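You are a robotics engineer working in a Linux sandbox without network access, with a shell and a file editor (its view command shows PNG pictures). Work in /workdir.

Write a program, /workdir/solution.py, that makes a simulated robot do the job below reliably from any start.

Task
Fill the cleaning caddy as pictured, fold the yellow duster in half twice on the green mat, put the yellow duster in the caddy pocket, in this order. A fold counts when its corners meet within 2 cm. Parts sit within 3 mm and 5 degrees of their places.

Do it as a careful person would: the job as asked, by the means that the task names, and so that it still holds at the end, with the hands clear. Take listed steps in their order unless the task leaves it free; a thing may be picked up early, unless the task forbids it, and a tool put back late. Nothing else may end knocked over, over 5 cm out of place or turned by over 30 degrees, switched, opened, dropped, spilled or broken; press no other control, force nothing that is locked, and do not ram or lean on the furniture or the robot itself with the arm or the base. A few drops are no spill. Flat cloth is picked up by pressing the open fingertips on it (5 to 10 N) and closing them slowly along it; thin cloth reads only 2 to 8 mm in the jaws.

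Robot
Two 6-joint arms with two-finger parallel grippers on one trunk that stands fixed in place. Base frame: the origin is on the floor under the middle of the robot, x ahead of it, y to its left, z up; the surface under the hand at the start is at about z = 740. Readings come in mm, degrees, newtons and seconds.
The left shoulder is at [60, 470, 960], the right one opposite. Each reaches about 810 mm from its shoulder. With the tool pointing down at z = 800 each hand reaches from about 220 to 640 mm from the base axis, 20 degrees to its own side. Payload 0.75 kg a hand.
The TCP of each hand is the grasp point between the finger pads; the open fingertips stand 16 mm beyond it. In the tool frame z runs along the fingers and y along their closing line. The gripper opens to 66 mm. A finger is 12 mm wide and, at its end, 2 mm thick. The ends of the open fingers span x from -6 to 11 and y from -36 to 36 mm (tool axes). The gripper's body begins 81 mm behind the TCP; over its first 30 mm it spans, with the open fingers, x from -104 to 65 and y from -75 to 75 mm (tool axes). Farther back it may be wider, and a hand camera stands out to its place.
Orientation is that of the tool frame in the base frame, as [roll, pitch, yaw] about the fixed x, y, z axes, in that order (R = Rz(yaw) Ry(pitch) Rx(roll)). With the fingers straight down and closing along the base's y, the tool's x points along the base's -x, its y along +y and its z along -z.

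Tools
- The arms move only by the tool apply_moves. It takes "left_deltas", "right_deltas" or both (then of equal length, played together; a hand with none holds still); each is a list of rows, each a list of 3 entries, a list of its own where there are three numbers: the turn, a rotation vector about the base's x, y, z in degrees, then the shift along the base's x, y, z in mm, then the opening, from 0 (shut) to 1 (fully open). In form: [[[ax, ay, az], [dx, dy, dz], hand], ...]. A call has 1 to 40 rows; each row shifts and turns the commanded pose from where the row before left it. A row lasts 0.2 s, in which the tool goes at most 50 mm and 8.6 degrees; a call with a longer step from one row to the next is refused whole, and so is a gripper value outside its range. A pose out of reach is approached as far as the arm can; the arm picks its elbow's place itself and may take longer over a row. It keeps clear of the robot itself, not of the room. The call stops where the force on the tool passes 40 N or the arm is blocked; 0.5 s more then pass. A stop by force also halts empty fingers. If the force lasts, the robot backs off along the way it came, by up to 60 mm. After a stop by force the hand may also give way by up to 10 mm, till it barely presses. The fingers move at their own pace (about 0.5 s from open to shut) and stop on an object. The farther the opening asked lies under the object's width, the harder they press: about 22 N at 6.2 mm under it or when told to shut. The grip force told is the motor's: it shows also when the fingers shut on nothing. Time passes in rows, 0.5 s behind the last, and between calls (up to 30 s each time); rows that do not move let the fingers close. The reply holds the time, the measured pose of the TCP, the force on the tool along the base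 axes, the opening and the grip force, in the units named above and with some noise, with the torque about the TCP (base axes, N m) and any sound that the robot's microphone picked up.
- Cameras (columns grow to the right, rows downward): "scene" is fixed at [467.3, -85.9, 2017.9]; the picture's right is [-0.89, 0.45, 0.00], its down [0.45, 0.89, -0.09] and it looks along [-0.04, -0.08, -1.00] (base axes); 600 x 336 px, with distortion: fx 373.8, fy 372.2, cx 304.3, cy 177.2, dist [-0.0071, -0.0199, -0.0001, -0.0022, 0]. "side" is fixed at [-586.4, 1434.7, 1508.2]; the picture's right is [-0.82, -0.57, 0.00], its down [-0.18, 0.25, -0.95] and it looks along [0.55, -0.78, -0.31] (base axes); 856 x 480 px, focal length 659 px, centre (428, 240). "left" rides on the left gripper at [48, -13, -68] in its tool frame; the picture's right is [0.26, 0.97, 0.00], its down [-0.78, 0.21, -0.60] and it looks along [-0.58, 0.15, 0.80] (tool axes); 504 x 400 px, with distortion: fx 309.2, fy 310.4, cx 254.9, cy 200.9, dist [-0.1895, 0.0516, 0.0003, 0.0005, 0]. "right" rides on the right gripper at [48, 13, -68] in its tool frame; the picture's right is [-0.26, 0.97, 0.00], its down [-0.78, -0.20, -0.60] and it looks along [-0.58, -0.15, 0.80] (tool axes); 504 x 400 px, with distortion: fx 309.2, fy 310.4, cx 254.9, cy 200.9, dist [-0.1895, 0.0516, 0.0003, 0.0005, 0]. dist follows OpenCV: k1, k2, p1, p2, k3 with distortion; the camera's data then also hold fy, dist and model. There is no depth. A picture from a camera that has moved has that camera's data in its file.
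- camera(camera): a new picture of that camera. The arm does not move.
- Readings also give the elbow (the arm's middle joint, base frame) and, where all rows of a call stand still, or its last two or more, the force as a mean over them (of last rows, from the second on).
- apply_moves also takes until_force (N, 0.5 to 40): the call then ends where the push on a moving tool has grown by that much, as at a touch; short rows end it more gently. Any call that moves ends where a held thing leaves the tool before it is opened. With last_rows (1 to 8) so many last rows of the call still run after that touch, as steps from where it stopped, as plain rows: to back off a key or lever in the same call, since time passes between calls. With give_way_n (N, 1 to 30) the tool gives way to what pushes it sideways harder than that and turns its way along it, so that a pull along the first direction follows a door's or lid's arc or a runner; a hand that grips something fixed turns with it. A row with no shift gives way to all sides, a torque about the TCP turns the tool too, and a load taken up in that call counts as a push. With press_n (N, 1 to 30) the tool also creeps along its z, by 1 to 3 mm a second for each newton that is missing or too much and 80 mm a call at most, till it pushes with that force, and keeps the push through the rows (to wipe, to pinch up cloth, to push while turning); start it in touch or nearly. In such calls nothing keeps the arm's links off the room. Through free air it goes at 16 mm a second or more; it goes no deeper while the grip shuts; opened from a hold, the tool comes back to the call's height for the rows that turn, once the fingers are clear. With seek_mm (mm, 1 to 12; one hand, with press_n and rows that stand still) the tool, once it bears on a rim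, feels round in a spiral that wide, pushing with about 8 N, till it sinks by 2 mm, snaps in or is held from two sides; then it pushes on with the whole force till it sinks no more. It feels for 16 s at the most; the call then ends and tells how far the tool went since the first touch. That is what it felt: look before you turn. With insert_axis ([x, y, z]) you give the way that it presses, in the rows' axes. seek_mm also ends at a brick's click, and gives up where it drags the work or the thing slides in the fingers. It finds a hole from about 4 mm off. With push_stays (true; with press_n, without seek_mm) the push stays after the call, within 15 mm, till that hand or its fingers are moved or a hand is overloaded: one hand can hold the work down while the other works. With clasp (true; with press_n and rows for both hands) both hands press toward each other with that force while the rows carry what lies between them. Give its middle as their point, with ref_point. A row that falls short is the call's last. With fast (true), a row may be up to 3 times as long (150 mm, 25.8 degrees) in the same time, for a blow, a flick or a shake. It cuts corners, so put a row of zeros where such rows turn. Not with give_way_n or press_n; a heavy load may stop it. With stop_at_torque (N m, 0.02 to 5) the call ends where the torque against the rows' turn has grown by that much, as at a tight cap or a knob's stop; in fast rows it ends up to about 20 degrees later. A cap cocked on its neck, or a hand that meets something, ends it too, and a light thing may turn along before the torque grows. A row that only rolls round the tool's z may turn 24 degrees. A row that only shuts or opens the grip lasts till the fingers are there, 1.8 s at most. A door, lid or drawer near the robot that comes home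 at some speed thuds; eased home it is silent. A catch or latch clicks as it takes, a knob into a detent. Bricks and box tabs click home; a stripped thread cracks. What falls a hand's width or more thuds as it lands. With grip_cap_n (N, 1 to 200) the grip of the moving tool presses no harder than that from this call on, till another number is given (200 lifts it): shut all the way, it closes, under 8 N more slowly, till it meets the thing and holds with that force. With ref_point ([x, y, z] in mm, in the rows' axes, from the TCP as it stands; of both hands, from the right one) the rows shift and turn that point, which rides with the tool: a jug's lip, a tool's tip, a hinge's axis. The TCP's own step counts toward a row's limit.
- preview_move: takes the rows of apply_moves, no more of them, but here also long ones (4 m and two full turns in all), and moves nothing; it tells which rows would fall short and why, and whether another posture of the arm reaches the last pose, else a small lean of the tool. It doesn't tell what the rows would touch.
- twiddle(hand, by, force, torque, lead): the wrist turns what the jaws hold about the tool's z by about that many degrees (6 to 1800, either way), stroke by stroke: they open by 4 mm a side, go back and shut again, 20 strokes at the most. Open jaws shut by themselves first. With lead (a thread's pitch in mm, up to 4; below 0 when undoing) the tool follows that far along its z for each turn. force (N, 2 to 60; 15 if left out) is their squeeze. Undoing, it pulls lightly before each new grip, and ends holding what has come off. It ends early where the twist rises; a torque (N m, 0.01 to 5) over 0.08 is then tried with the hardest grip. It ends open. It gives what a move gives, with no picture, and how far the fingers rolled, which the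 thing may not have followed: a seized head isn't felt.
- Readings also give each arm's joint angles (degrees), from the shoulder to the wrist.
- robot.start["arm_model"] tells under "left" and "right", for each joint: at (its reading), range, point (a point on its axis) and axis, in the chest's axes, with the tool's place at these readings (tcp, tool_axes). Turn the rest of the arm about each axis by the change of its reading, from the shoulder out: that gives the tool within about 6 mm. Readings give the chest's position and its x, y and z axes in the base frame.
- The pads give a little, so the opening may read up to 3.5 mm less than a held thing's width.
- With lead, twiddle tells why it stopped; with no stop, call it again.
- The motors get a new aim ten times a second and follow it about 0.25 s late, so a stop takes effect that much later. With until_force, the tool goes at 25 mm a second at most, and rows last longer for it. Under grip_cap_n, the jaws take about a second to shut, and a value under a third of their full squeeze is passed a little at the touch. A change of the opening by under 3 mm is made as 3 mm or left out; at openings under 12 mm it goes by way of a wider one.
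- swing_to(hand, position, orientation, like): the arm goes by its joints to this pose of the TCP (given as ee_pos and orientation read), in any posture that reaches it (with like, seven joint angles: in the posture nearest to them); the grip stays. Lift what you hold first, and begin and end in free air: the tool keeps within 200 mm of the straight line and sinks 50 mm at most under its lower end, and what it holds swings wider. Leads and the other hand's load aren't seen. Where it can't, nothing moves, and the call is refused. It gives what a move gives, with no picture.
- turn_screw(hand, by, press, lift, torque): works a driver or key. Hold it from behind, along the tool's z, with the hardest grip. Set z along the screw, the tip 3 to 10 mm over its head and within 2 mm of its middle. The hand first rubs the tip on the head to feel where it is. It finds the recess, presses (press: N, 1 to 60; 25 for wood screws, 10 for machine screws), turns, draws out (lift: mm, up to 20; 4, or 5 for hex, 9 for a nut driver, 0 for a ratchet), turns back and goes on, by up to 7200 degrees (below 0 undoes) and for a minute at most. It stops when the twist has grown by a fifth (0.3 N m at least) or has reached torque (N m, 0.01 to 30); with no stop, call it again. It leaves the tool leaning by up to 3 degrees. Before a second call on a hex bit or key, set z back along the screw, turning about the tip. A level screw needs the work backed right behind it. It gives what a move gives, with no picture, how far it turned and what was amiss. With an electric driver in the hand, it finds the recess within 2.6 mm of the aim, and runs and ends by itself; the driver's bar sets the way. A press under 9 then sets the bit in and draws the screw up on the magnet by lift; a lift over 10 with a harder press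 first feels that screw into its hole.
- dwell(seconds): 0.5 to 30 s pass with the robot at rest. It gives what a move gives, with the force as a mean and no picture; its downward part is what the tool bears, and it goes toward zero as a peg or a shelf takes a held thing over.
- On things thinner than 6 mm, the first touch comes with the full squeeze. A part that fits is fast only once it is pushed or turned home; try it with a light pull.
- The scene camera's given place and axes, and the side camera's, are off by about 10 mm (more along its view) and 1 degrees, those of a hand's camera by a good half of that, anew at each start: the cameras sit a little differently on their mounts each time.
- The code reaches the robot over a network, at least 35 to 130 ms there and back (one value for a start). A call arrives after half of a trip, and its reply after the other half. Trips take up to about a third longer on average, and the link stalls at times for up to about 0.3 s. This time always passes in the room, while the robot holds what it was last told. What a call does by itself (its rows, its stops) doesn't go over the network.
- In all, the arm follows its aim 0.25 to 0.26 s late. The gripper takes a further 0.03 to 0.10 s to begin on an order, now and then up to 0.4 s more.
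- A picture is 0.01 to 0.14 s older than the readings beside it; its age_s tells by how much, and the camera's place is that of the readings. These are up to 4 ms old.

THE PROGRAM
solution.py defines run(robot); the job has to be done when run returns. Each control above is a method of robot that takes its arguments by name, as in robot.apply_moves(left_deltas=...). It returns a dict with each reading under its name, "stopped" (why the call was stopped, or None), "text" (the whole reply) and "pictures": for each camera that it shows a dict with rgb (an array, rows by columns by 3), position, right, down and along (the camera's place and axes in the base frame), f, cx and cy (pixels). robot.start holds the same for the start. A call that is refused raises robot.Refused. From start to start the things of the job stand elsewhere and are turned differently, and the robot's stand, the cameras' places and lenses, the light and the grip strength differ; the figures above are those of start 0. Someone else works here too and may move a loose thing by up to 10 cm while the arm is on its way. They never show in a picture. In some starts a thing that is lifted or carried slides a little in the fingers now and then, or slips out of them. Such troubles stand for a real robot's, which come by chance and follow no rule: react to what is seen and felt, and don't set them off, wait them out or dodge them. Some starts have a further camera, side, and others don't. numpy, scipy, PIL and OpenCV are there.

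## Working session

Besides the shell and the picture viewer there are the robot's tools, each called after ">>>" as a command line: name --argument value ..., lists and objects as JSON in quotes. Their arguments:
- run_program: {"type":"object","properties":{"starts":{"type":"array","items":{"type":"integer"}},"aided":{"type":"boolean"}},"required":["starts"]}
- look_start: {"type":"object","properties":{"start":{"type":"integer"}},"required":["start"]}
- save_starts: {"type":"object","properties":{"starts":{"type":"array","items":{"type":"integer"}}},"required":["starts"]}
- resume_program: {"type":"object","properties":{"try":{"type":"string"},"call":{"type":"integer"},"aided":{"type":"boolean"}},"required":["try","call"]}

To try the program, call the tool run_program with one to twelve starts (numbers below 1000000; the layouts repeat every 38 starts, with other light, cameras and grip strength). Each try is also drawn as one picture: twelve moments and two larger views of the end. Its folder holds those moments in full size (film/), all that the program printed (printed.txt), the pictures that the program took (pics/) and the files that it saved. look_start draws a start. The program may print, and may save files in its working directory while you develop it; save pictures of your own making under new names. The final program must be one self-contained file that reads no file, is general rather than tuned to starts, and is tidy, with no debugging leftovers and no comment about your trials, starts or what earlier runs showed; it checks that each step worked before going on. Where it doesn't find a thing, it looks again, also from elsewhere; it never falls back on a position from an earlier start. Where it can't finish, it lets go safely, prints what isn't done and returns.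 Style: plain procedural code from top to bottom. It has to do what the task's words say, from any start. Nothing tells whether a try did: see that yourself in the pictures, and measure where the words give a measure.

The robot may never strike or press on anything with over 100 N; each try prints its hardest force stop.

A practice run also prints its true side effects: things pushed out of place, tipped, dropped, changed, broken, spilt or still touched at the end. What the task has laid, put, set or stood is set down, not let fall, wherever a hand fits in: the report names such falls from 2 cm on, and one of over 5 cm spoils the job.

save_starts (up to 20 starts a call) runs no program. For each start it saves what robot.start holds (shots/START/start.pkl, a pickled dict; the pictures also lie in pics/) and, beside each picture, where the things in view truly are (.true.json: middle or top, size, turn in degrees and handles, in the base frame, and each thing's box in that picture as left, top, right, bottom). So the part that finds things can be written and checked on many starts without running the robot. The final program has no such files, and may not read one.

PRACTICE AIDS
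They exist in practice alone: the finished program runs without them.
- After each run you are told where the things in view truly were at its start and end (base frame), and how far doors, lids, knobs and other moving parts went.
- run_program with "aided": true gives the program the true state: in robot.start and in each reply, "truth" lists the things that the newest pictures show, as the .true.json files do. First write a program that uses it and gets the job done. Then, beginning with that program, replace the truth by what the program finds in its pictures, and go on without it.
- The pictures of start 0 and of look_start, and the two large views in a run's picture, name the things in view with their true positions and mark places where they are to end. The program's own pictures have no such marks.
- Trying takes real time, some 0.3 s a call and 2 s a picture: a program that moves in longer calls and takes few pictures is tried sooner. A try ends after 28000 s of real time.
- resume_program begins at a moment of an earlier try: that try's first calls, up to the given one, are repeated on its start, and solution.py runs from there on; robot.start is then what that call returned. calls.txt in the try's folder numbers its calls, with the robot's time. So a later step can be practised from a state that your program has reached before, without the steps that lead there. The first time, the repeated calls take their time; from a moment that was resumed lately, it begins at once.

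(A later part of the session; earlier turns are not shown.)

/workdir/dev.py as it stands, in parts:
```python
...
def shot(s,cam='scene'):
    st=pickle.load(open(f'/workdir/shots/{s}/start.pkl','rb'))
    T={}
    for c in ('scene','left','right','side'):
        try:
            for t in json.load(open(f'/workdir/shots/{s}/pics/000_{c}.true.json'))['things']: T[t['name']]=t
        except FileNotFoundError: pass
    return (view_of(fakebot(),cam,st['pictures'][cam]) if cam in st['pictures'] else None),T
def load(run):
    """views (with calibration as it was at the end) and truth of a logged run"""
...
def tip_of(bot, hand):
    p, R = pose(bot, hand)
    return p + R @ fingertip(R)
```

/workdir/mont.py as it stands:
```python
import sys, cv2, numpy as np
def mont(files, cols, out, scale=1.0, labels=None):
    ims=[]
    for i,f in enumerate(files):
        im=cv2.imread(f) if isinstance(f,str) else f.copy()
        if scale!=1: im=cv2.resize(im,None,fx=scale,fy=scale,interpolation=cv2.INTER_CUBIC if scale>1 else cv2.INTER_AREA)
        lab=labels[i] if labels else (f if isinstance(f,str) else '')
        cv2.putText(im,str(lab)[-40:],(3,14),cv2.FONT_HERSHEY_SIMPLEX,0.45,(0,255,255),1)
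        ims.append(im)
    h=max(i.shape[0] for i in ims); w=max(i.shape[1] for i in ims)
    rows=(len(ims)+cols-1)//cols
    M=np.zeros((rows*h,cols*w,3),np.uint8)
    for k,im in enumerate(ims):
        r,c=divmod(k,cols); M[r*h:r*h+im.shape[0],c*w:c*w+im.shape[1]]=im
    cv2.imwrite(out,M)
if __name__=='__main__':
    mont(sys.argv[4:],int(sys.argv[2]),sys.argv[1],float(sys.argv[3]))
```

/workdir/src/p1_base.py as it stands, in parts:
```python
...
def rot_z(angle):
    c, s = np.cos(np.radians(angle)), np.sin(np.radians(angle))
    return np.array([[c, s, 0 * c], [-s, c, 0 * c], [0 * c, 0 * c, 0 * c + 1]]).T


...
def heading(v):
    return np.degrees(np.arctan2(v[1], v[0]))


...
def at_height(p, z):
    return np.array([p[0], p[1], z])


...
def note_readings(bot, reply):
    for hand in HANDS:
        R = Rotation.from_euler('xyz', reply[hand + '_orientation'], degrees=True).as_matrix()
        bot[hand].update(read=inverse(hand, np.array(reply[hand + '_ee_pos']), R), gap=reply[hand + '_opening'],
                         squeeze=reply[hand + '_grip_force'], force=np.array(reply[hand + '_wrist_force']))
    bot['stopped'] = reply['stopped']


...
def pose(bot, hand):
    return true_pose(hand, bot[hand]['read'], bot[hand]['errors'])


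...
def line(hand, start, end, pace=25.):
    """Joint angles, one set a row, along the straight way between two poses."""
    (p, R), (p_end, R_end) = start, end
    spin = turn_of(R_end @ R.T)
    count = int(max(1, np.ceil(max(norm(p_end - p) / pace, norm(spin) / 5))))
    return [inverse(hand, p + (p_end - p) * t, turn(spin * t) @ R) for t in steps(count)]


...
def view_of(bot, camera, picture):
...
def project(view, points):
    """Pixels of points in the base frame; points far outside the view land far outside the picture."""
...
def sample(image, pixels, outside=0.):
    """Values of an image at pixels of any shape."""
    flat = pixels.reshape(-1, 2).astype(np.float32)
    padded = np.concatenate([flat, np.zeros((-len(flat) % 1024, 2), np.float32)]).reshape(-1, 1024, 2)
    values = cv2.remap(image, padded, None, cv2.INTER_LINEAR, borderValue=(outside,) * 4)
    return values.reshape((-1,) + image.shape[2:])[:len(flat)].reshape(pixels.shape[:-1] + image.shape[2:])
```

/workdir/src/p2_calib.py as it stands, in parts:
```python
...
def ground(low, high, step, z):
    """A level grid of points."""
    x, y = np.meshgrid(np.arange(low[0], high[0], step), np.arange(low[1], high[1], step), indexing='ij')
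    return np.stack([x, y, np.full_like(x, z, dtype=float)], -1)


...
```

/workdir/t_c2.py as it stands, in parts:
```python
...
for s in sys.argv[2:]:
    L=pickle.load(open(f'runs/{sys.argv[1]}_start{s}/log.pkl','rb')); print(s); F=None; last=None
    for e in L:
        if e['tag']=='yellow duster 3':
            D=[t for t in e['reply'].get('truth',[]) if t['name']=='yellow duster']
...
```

View /tmp/v.png

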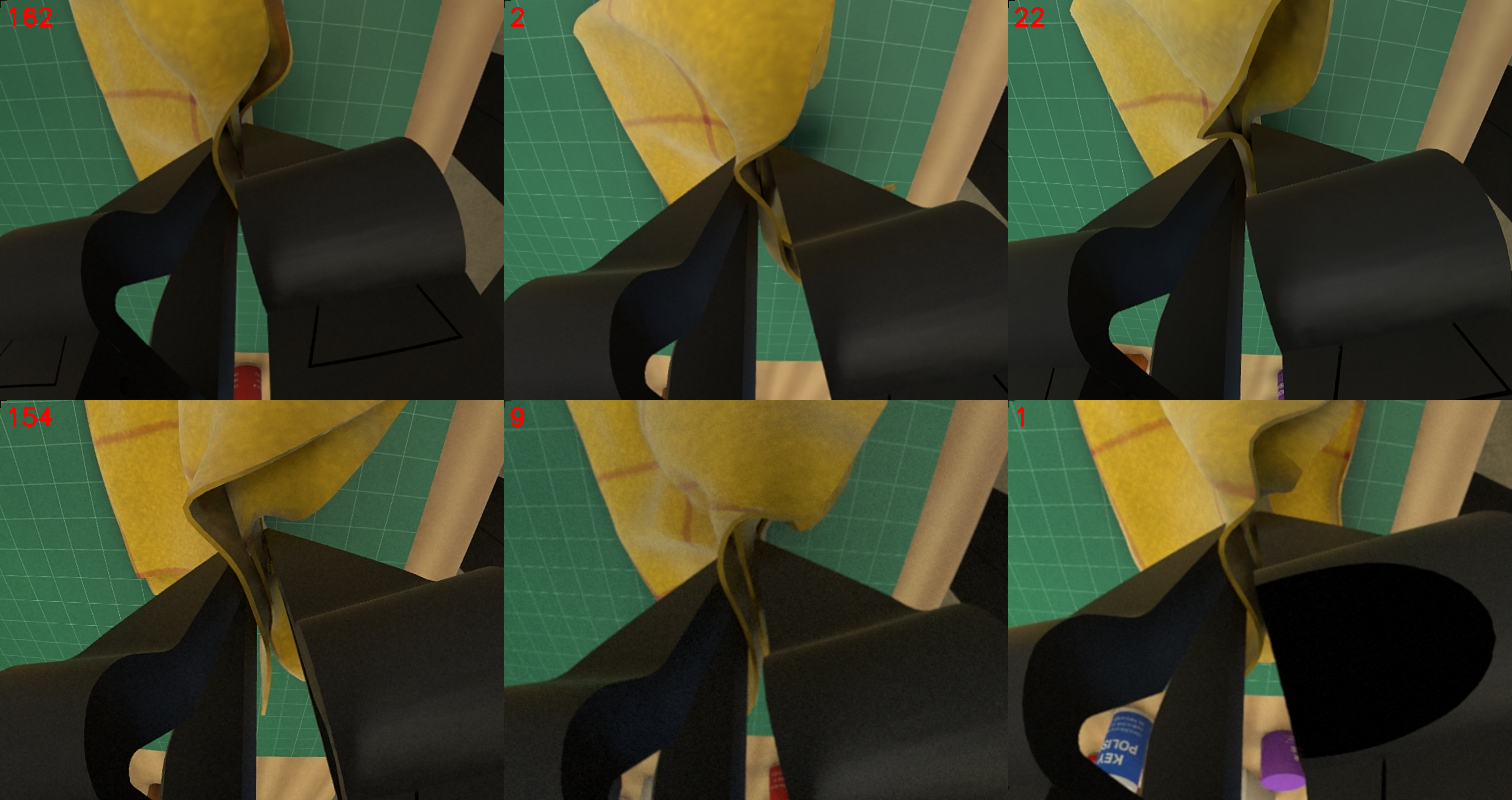

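```bash
cd /workdir && cat > t_v5.py <<'EOF'
from dev import *
ims=[]
for s in sys.argv[2:]:
    L=pickle.load(open(f'runs/{sys.argv[1]}_start{s}/log.pkl','rb'))
    E=[e for e in L if e['tag']=='yellow duster 3' and e['call']=='camera' and 'right' in e['reply']['pictures']]
    e=E[0]; b=pickle.loads(e['state']); v=view_of(b,'right',e['reply']['pictures']['right'])
    out=-b['duster']['away']; tip=tip_of(b,'right'); held=at_height(tip+25*out,742)
    g=ground((-60,-80),(60,40),.4,0)
    rgb=sample(v['rgb'],project(v,held+g@rot_z(heading(out)).T))
    im=np.clip(rgb*1.2,0,255).astype(np.uint8).copy()
    for k in range(0,300,50): cv2.line(im,(0,k),(8,k),(255,0,0),1); cv2.line(im,(k,0),(k,8),(255,0,0),1)
    cv2.circle(im,(200,150),3,(255,0,0),-1)
    cv2.putText(im,s,(5,295),0,.8,(255,0,0),2); ims.append(im)
n=(len(ims)+1)//2
cv2.imwrite('/tmp/v.png',np.vstack([np.hstack(ims[:n]),np.hstack(ims[-n:])])[...,::-1])
EOF
grep -n "^def ground" -A6 src/*.py; cat dev.py | head -20; python3 t_v5.py 057 162 2 22 154 9 1; cat t_plan.py
```

```text
src/p2_calib.py:28:def ground(low, high, step, z):
src/p2_calib.py-29-    """A level grid of points."""
src/p2_calib.py-30-    x, y = np.meshgrid(np.arange(low[0], high[0], step), np.arange(low[1], high[1], step), indexing='ij')
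src/p2_calib.py-31-    return np.stack([x, y, np.full_like(x, z, dtype=float)], -1)
src/p2_calib.py-32-
src/p2_calib.py-33-
src/p2_calib.py-34-def find_mat(views):
"""offline helpers: exec the src parts into one namespace"""
import glob,pickle,json,sys,numpy as np,cv2
np.set_printoptions(precision=2,suppress=True,linewidth=200)
for f in sorted(glob.glob('/workdir/src/p*.py')): exec(compile(open(f).read(),f,'exec'),globals())
from mont import mont
def fakebot():
    return {'gains':{},**{h:dict(errors=0*ERROR_SPREAD,gap=66.) for h in HANDS}}
def bgr(v): return np.clip(v['rgb'][...,::-1],0,255).astype(np.uint8).copy()
def dots(im,uv,col=(0,0,255),s=1,r=1):
    for u in np.asarray(uv).reshape(-1,2):
        if np.all(np.abs(u)<3000): cv2.circle(im,(int(round((u[0]+.5)*s*16-8)),int(round((u[1]+.5)*s*16-8))),int(r*16),col,-1,cv2.LINE_AA,4)
    return im
def shot(s,cam='scene'):
    st=pickle.load(open(f'/workdir/shots/{s}/start.pkl','rb'))
    T={}
    for c in ('scene','left','right','side'):
        try:
            for t in json.load(open(f'/workdir/shots/{s}/pics/000_{c}.true.json'))['things']: T[t['name']]=t
        except FileNotFoundError: pass
    return (view_of(fakebot(),cam,st['pictures'][cam]) if cam in st['pictures'] else None),T
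from dev import *
import dev, time
class Stop(Exception): pass
def _pinch(bot,plan,gap,drift=None): raise Stop
def _say(*a): print('    ',*a)
dev.hover=_pinch; dev.say=_say
def states(run):
    import os
    f=f'{run}/cloth_states.pkl'
    if os.path.exists(f): return pickle.load(open(f,'rb'))
    L=pickle.load(open(f'{run}/log.pkl','rb')); out={}
    for e in L:
        if e['tag'].startswith('yellow duster') and e['tag'][-1] not in out: out[e['tag'][-1]]=pickle.loads(e['state'])
    pickle.dump(out,open(f,'wb')); return out
if __name__=='__main__':
  exec(sys.argv[2])
  for run in sorted(glob.glob(f'runs/{sys.argv[1]}_*')):
    S=states(run); print(run, S['1']['mat'].round())
    for k,f in (('1',fold_once),('2',fold_again)):
        if k in S:
            t=time.time()
            try: f(S[k],S[k]['duster'])
            except Stop: pass
            except Trouble as e: print('    ',k,e)
```

View /tmp/v.png

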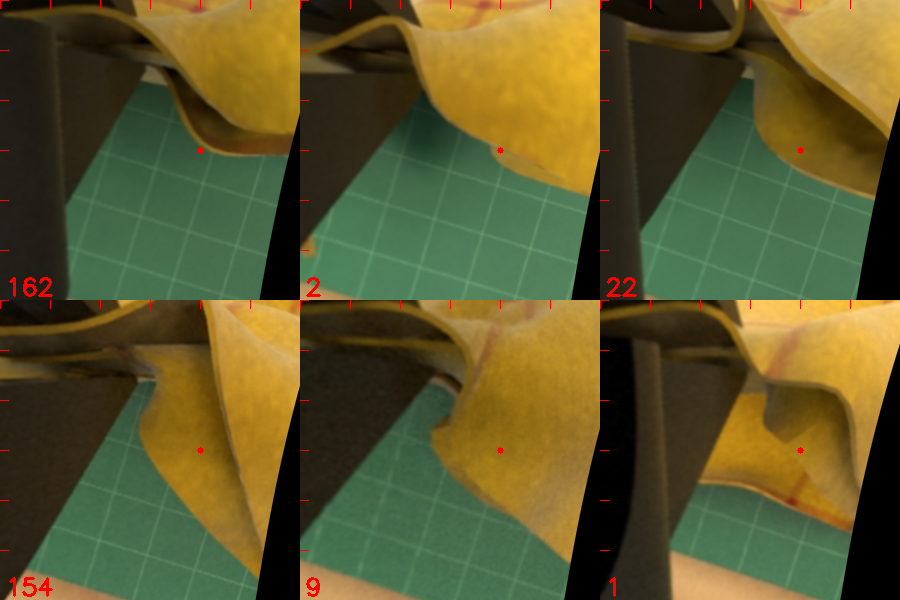

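```bash
cd /workdir && ls shots | wc -l; ls shots | sort -n | tr '\n' ' '; cat src/p3_room.py; grep -n "POCKET\b\|POCKET_HALF\|^CADDY\|^SEATS\|def seat" src/p4*.py src/p5*.py | head; grep -n "def is_mat\|def is_duster\|def ratios" -A6 src/p2*.py; for d in runs/057_*; do grep -h "\] R \[" $d/say.txt | head -1 | cut -c1-60 >/dev/null; done; python3 - <<'EOF'
from dev import *
for d in sorted(glob.glob('runs/057_*')):
    L=pickle.load(open(d+'/log.pkl','rb'))
    S={}
    for e in L:
        if e['tag'].startswith('yellow duster') and e['tag'][-1] not in S: S[e['tag'][-1]]=pickle.loads(e['state'])
    print(d[9:],S['1']['mat'].round(),*[S[k]['duster']['corners'][:,:2].round().astype(int).tolist() for k in '23'])
EOF
```

```text
38
0 1 2 3 4 5 6 7 8 9 10 11 12 13 14 15 16 17 18 19 20 21 22 23 24 25 26 27 28 29 30 31 32 33 34 35 36 37 

# ---------------------------------------------------------------- keeping clear of things

def box_points(low, high, spacing):
    axes = [np.linspace(a, b, int(np.ceil((b - a) / spacing)) + 1) for a, b in zip(low, high)]
    points = np.stack(np.meshgrid(*axes), -1).reshape(-1, 3)
    return points[np.any((points == low) | (points == high), 1)]


def finger_points(gap):
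    """Points on both fingers, in the tool frame."""
    back = np.array([0., 6, 12, 20, 28, 37, 46, 56, 66, 80])
    low, high = np.maximum(-3.5 - .3 * back, -24), np.minimum(8.5 + .3 * back, 30)
    return np.concatenate([(low + (high - low) * along, side * (gap / 2 + out * (2 + .28 * back)), 16 - back)
                           for side in (-1, 1) for out in (0, 1) for along in (0, .5, 1)], 1).T


def body_points(hand):
    """Points on the gripper's rail, motor and cameras and on the wrist, in the tool frame."""
    camera = CAMERA_AT[hand] + [4, 0, -6]
    return np.concatenate([box_points([-20, -75, -108], [20, 75, -81], 15), box_points(camera - 14, camera + 14, 14),
                           box_points([-104, -24, -140], [-50, 24, -88], 18),
                           box_points([-30, -32, -230], [30, 32, -110], 32)])


BODY = {hand: body_points(hand) for hand in HANDS}


def solid(centre, half, R=np.eye(3), is_round=False):
    return {'centre': np.array(centre, float), 'half': np.array(half, float), 'R': R, 'round': is_round}


def distance_to(solids, points):
    """How far each point is from the nearest of these boxes and cylinders."""
    flat = np.ascontiguousarray(points.reshape(-1, 3).T)
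    least = np.full(flat.shape[1], np.inf)
    for s in solids:
        over = np.abs(s['R'].T @ flat - (s['centre'] @ s['R'])[:, None])
        if s['round']:
            over[0] = np.sqrt(over[0] ** 2 + over[1] ** 2)
        over -= s['half'][:, None]
        least = np.minimum(least, np.sqrt(np.sum(np.maximum(over, 0) ** 2, 0)) + np.minimum(over.max(0), 0))
    return least.reshape(points.shape[:-1])


def furniture(bot):
    """The table, the robot's own stand, the leaflet behind the mat, and the synthesizer's end of the table."""
    foot, frame = bot['leaflet']
    return [solid([500, 0, TABLE - 500], [2000, 2000, 500]), solid([0, 0, 640], [192, 800, 200]),
            solid(foot + frame @ [146, 0, 96], [84, 212, 153], frame @ rot_y(30)),
            solid(foot + frame @ [20, 1000, 0], [260, 290, 80], frame)]


def clearance(hand, p, R, gap, solids, load=()):
    points = np.concatenate([finger_points(gap), BODY[hand], np.reshape(load, (-1, 3))])
    return distance_to(solids, p + points @ R.T).min()


def path_clearance(hand, path, gap, solids, load=()):
    points = np.concatenate([finger_points(gap), BODY[hand], np.reshape(load, (-1, 3))])
    return distance_to(solids, np.array([p + points @ R.T for p, R in (forward(hand, q) for q in path)])).min()


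def raised(hand, p, R, z):
    """The pose lifted to a height, and drawn towards the shoulder as far as the arm's reach demands."""
    p = at_height(p, max(p[2], z))
    for _ in range(40):
        if inverse(hand, p, R)[2] >= JOINT_LOW[2] - 1:
            break
        p = p + 5 * unit(at_height(SHOULDER[hand], p[2]) - p)
    return p, R


def route(bot, hand, p, R, solids, margin=20., pace=28.):
    """Joint angles that take a hand to a pose: directly if the way is free, else up, over and down."""
    here, goal, gap, load = pose(bot, hand), (p, R), bot[hand]['gap'], bot[hand]['load']
    margin = min(margin, *(clearance(hand, *end, gap, solids, load) - 1.5 for end in (here, goal)))
    best = (-np.inf, None)
    for z, back in ((0, 0), (880, 0), (920, 0), (960, 0), (1000, 0), (1000, 70), (1060, 70), (1060, 160)):
        first, last = (raised(hand, end[0] + back * unit(at_height(SHOULDER[hand] - end[0], 0)), end[1], z)
                       for end in (here, goal))
        path = arc(hand, inverse(hand, *first), inverse(hand, *last), pace)
        if z:
            path = line(hand, here, first, pace) + path + line(hand, last, goal, pace)
        free = path_clearance(hand, path, gap, solids, load)
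        if free > best[0]:
            best = (free, path)
        if free >= margin:
            break
    return best[1]


def unexplored(bot):
    """What the hands keep clear of while they don't know yet what stands on the table."""
    return furniture(bot) + [solid([500, 0, TABLE], [2000, 2000, 115])]


def parking_pose(hand):
    """A pose at a hand's own side, out of the other hand's way and out of the scene camera's view."""
    return SHOULDER[hand] + [210, -SENSE[hand] * 150, 60], tool_frame(-SENSE[hand] * 35)


def park(bot, hands, solids):
    follow(bot, {hand: route(bot, hand, *parking_pose(hand), solids) for hand in hands})


def viewpoint(hand, target, distance, R):
    """The pose with this turn of the tool at which its camera sees the target just above the open fingertips."""
    return target - R @ (CAMERA_AT[hand] + distance * turn(CAMERA_TURN[hand]) @ unit(np.array([0, -.2, 1]))), R


def viewpoints(hand, target, distances, solids, steepness=.7, count=600, margin=25):
    """Poses within reach and clear of things from which a hand's camera looks down on the target."""
    rng, found = np.random.default_rng(0), []
    for _ in range(count):
        towards = heading(target - SHOULDER[hand]) + rng.uniform(-50, 50)
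        R = tool_frame(towards, rng.uniform(-30, 60), rng.uniform(-170, 170))
        p, R = viewpoint(hand, target, rng.uniform(*distances), R)
        if (-unit(target - p - R @ CAMERA_AT[hand])[2] > steepness and joint_room(hand, p, R) > 5
                and clearance(hand, p, R, FULL_OPENING, solids) > margin):
            found.append((p, R))
    return found


def most_varied(hand, poses, count):
    """So many of the poses, as different in their joint angles as can be, in an order that is short to travel."""
    q = np.array([inverse(hand, *candidate) for candidate in poses]) / [25, 25, 35, 40, 30, 80]
    chosen = [int(np.argmin(q[:, 5]))]
    while len(chosen) < min(count, len(poses)):
        chosen.append(int(np.argmax(norm(q[:, None] - q[chosen]).min(1))))
    return [poses[i] for i in sorted(chosen, key=lambda i: q[i, 5])]


def look_from(bot, hand, p, R, solids):
    path = route(bot, hand, p, R, solids)
    follow(bot, {hand: path + path[-1:] * 2}, {hand: [bot[hand]['grip']]})
    return look(bot, hand)
src/p5_caddy.py:6:CADDY_HALF, CADDY_HEIGHT, HOLE_DEPTH, HOLE_PLAY = np.array([100., 173.5]), 26., 20., .75
src/p5_caddy.py:7:POCKET, POCKET_HALF = np.array([0., -73.5, -HOLE_DEPTH]), 94.
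src/p5_caddy.py:14:def seat(caddy, name):
src/p5_caddy.py:53:        word = np.max(np.abs(local - POCKET[:2]) - [56, 10], -1)
9:def ratios(rgb):
10-    return (rgb[..., 0] + 1) / (rgb[..., 1] + 1), (rgb[..., 2] + 1) / (rgb[..., 1] + 1)
11-
12-
13:def is_mat(rgb):
14-    red, blue = ratios(rgb)
15-    return (red > .35) & (red < .8) & (blue > .5) & (blue < .9) & (rgb[..., 1] > 35)
16-
17-
18:def is_duster(rgb):
19-    red, blue = ratios(rgb)
20-    return (red > 1.05) & (red < 1.6) & (blue < .42) & (rgb[..., 0] > 60)
21-
22-
23-def is_wood(rgb):
24-    red, blue = ratios(rgb)
start1 [ 460. -138.    0.] [[329, 41], [297, -231], [431, -252], [461, 16]] [[294, -93], [338, -224], [464, -172], [420, -46]]
start154 [505. -34.  -0.] [[358, 70], [327, -205], [465, -223], [489, 51]] [[342, -87], [382, -217], [510, -168], [470, -41]]
start155 [457. -88.   0.] [[319, 68], [295, -208], [428, -224], [451, 51]] [[294, -96], [338, -226], [461, -170], [418, -42]]
start162 [468.   5.  -1.] [[336, 112], [296, -163], [430, -185], [466, 86]] [[303, -50], [342, -180], [468, -133], [432, -6]]
start170 [461. -32.   0.] [[325, 74], [293, -202], [430, -220], [454, 56]] [[300, -88], [342, -218], [471, -162], [431, -38]]
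start175 [414. -34.   0.] [[323, 70], [295, -205], [429, -223], [453, 51]] [[270, -92], [317, -215], [437, -168], [396, -43]]
start19 [ 463. -136.    0.] [[320, 44], [296, -232], [426, -249], [454, 23]] [[301, -92], [344, -220], [464, -166], [427, -44]]
start2 [505. -35.  -0.] [[356, 68], [327, -206], [466, -224], [489, 49]] [[342, -91], [384, -223], [509, -173], [470, -46]]
start22 [461.   8.  -1.] [[324, 110], [298, -164], [434, -180], [455, 92]] [[299, -54], [343, -183], [467, -128], [424, -1]]
start3 [457. -88.  -0.] [[320, 71], [292, -204], [430, -221], [453, 52]] [[295, -95], [342, -224], [469, -170], [422, -46]]
start7 [462.  12.  -0.] [[324, 116], [295, -160], [431, -177], [453, 98]] [[296, -44], [342, -175], [467, -123], [424, 3]]
start9 [466. -87.  -0.] [[321, 70], [295, -204], [430, -220], [453, 51]] [[303, -93], [348, -218], [468, -171], [428, -45]]
```

```bash
cd /workdir && cat > t_j.py <<'EOF'
from dev import *
for s in sys.argv[2:]:
    L=pickle.load(open(f'runs/{sys.argv[1]}_start{s}/log.pkl','rb')); print(s)
    for e in L:
        if e['tag']=='yellow duster 3' and e['call']=='apply_moves' and 'right_deltas' in e['kw']:
            b=pickle.loads(e['state']); g0=b['right']['gap']; t0=tip_of(b,'right'); note_readings(b,e['reply']); t=tip_of(b,'right')
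            if t[2]<750 and len(e['kw']['right_deltas'])>10:
                R=pose(b,'right')[1]; out=-b['duster']['away']
                print('  ',e['n'],'from',t0.round(),g0,'to',t.round(),b['right']['gap'],'along %.0f'%((t-t0)@out),'F',b['right']['force'],'lean %.0f'%-np.degrees(np.arcsin(R[:,2]@out)),'mat edge %.0f'%(b['mat'][0]-180),e['reply']['stopped'] and e['reply']['stopped'][:60])
EOF
python3 t_j.py 057 162 2 22 154 9 1; grep -n "MAT_HALF\|MAT_" src/p2_calib.py | head -5
```

```text
162
   40 from [ 335. -113.  750.] 52.8 to [ 359. -102.  745.] 5.0 along -26 F [-0.1  0.4  5.7] lean 12 mat edge 288 None
2
   38 from [ 375. -153.  751.] 52.8 to [ 398. -143.  745.] 7.9 along -24 F [-4.  -2.7  8.7] lean 12 mat edge 325 None
   52 from [ 389. -153.  751.] 52.6 to [ 382. -155.  744.] 22.4 along 7 F [1.2 0.5 2.7] lean 7 mat edge 325 stopped in row 11 (right hand): the force on the tool passed
22
   38 from [ 334. -114.  749.] 52.8 to [ 356. -104.  746.] 3.7 along -24 F [-2.6 -2.3  8.3] lean 12 mat edge 281 None
   53 from [ 341. -117.  750.] 52.6 to [ 333. -119.  743.] 36.3 along 8 F [-0.7  0.1  5.4] lean 7 mat edge 281 stopped in row 10 (right hand): the force on the tool passed
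154
   42 from [ 367. -123.  750.] 52.8 to [ 390. -114.  745.] 5.1 along -24 F [-4.1 -4.2  5. ] lean 12 mat edge 325 None
   57 from [ 376. -113.  750.] 53.0 to [ 368. -112.  743.] 22.9 along 8 F [-0.9 -0.2  5.3] lean 8 mat edge 325 stopped in row 11 (right hand): the force on the tool passed
9
   38 from [ 329. -128.  750.] 52.8 to [ 352. -117.  745.] 3.8 along -25 F [-1.   0.5  6.2] lean 12 mat edge 286 None
   55 from [ 334. -127.  749.] 53.1 to [ 324. -127.  744.] 31.7 along 9 F [-3.1 -2.5  4.7] lean 8 mat edge 286 stopped in row 10 (right hand): the force on the tool passed
1
   38 from [ 320. -128.  750.] 52.9 to [ 317. -127.  743.] 28.0 along 2 F [0.3 0.2 2.5] lean 5 mat edge 280 stopped in row 10 (right hand): the force on the tool passed
   49 from [ 311. -126.  750.] 53.2 to [ 333. -117.  745.] 4.5 along -24 F [-2.9 -2.2  3.2] lean 12 mat edge 280 None
5:MAT_HALF, MAT_TOP = np.array([180., 190.]), TABLE + 2
6:MAT_COLOUR = np.array([.59, 1., .70])
36:    grid = ground((100, -600), (900, 500), 5., MAT_TOP)
45:        outside = np.max(np.abs(around @ rot_z(angle))[..., :2] - MAT_HALF, -1)
76:    points = on_level(p, outline[0] @ R.T, MAT_TOP)
```

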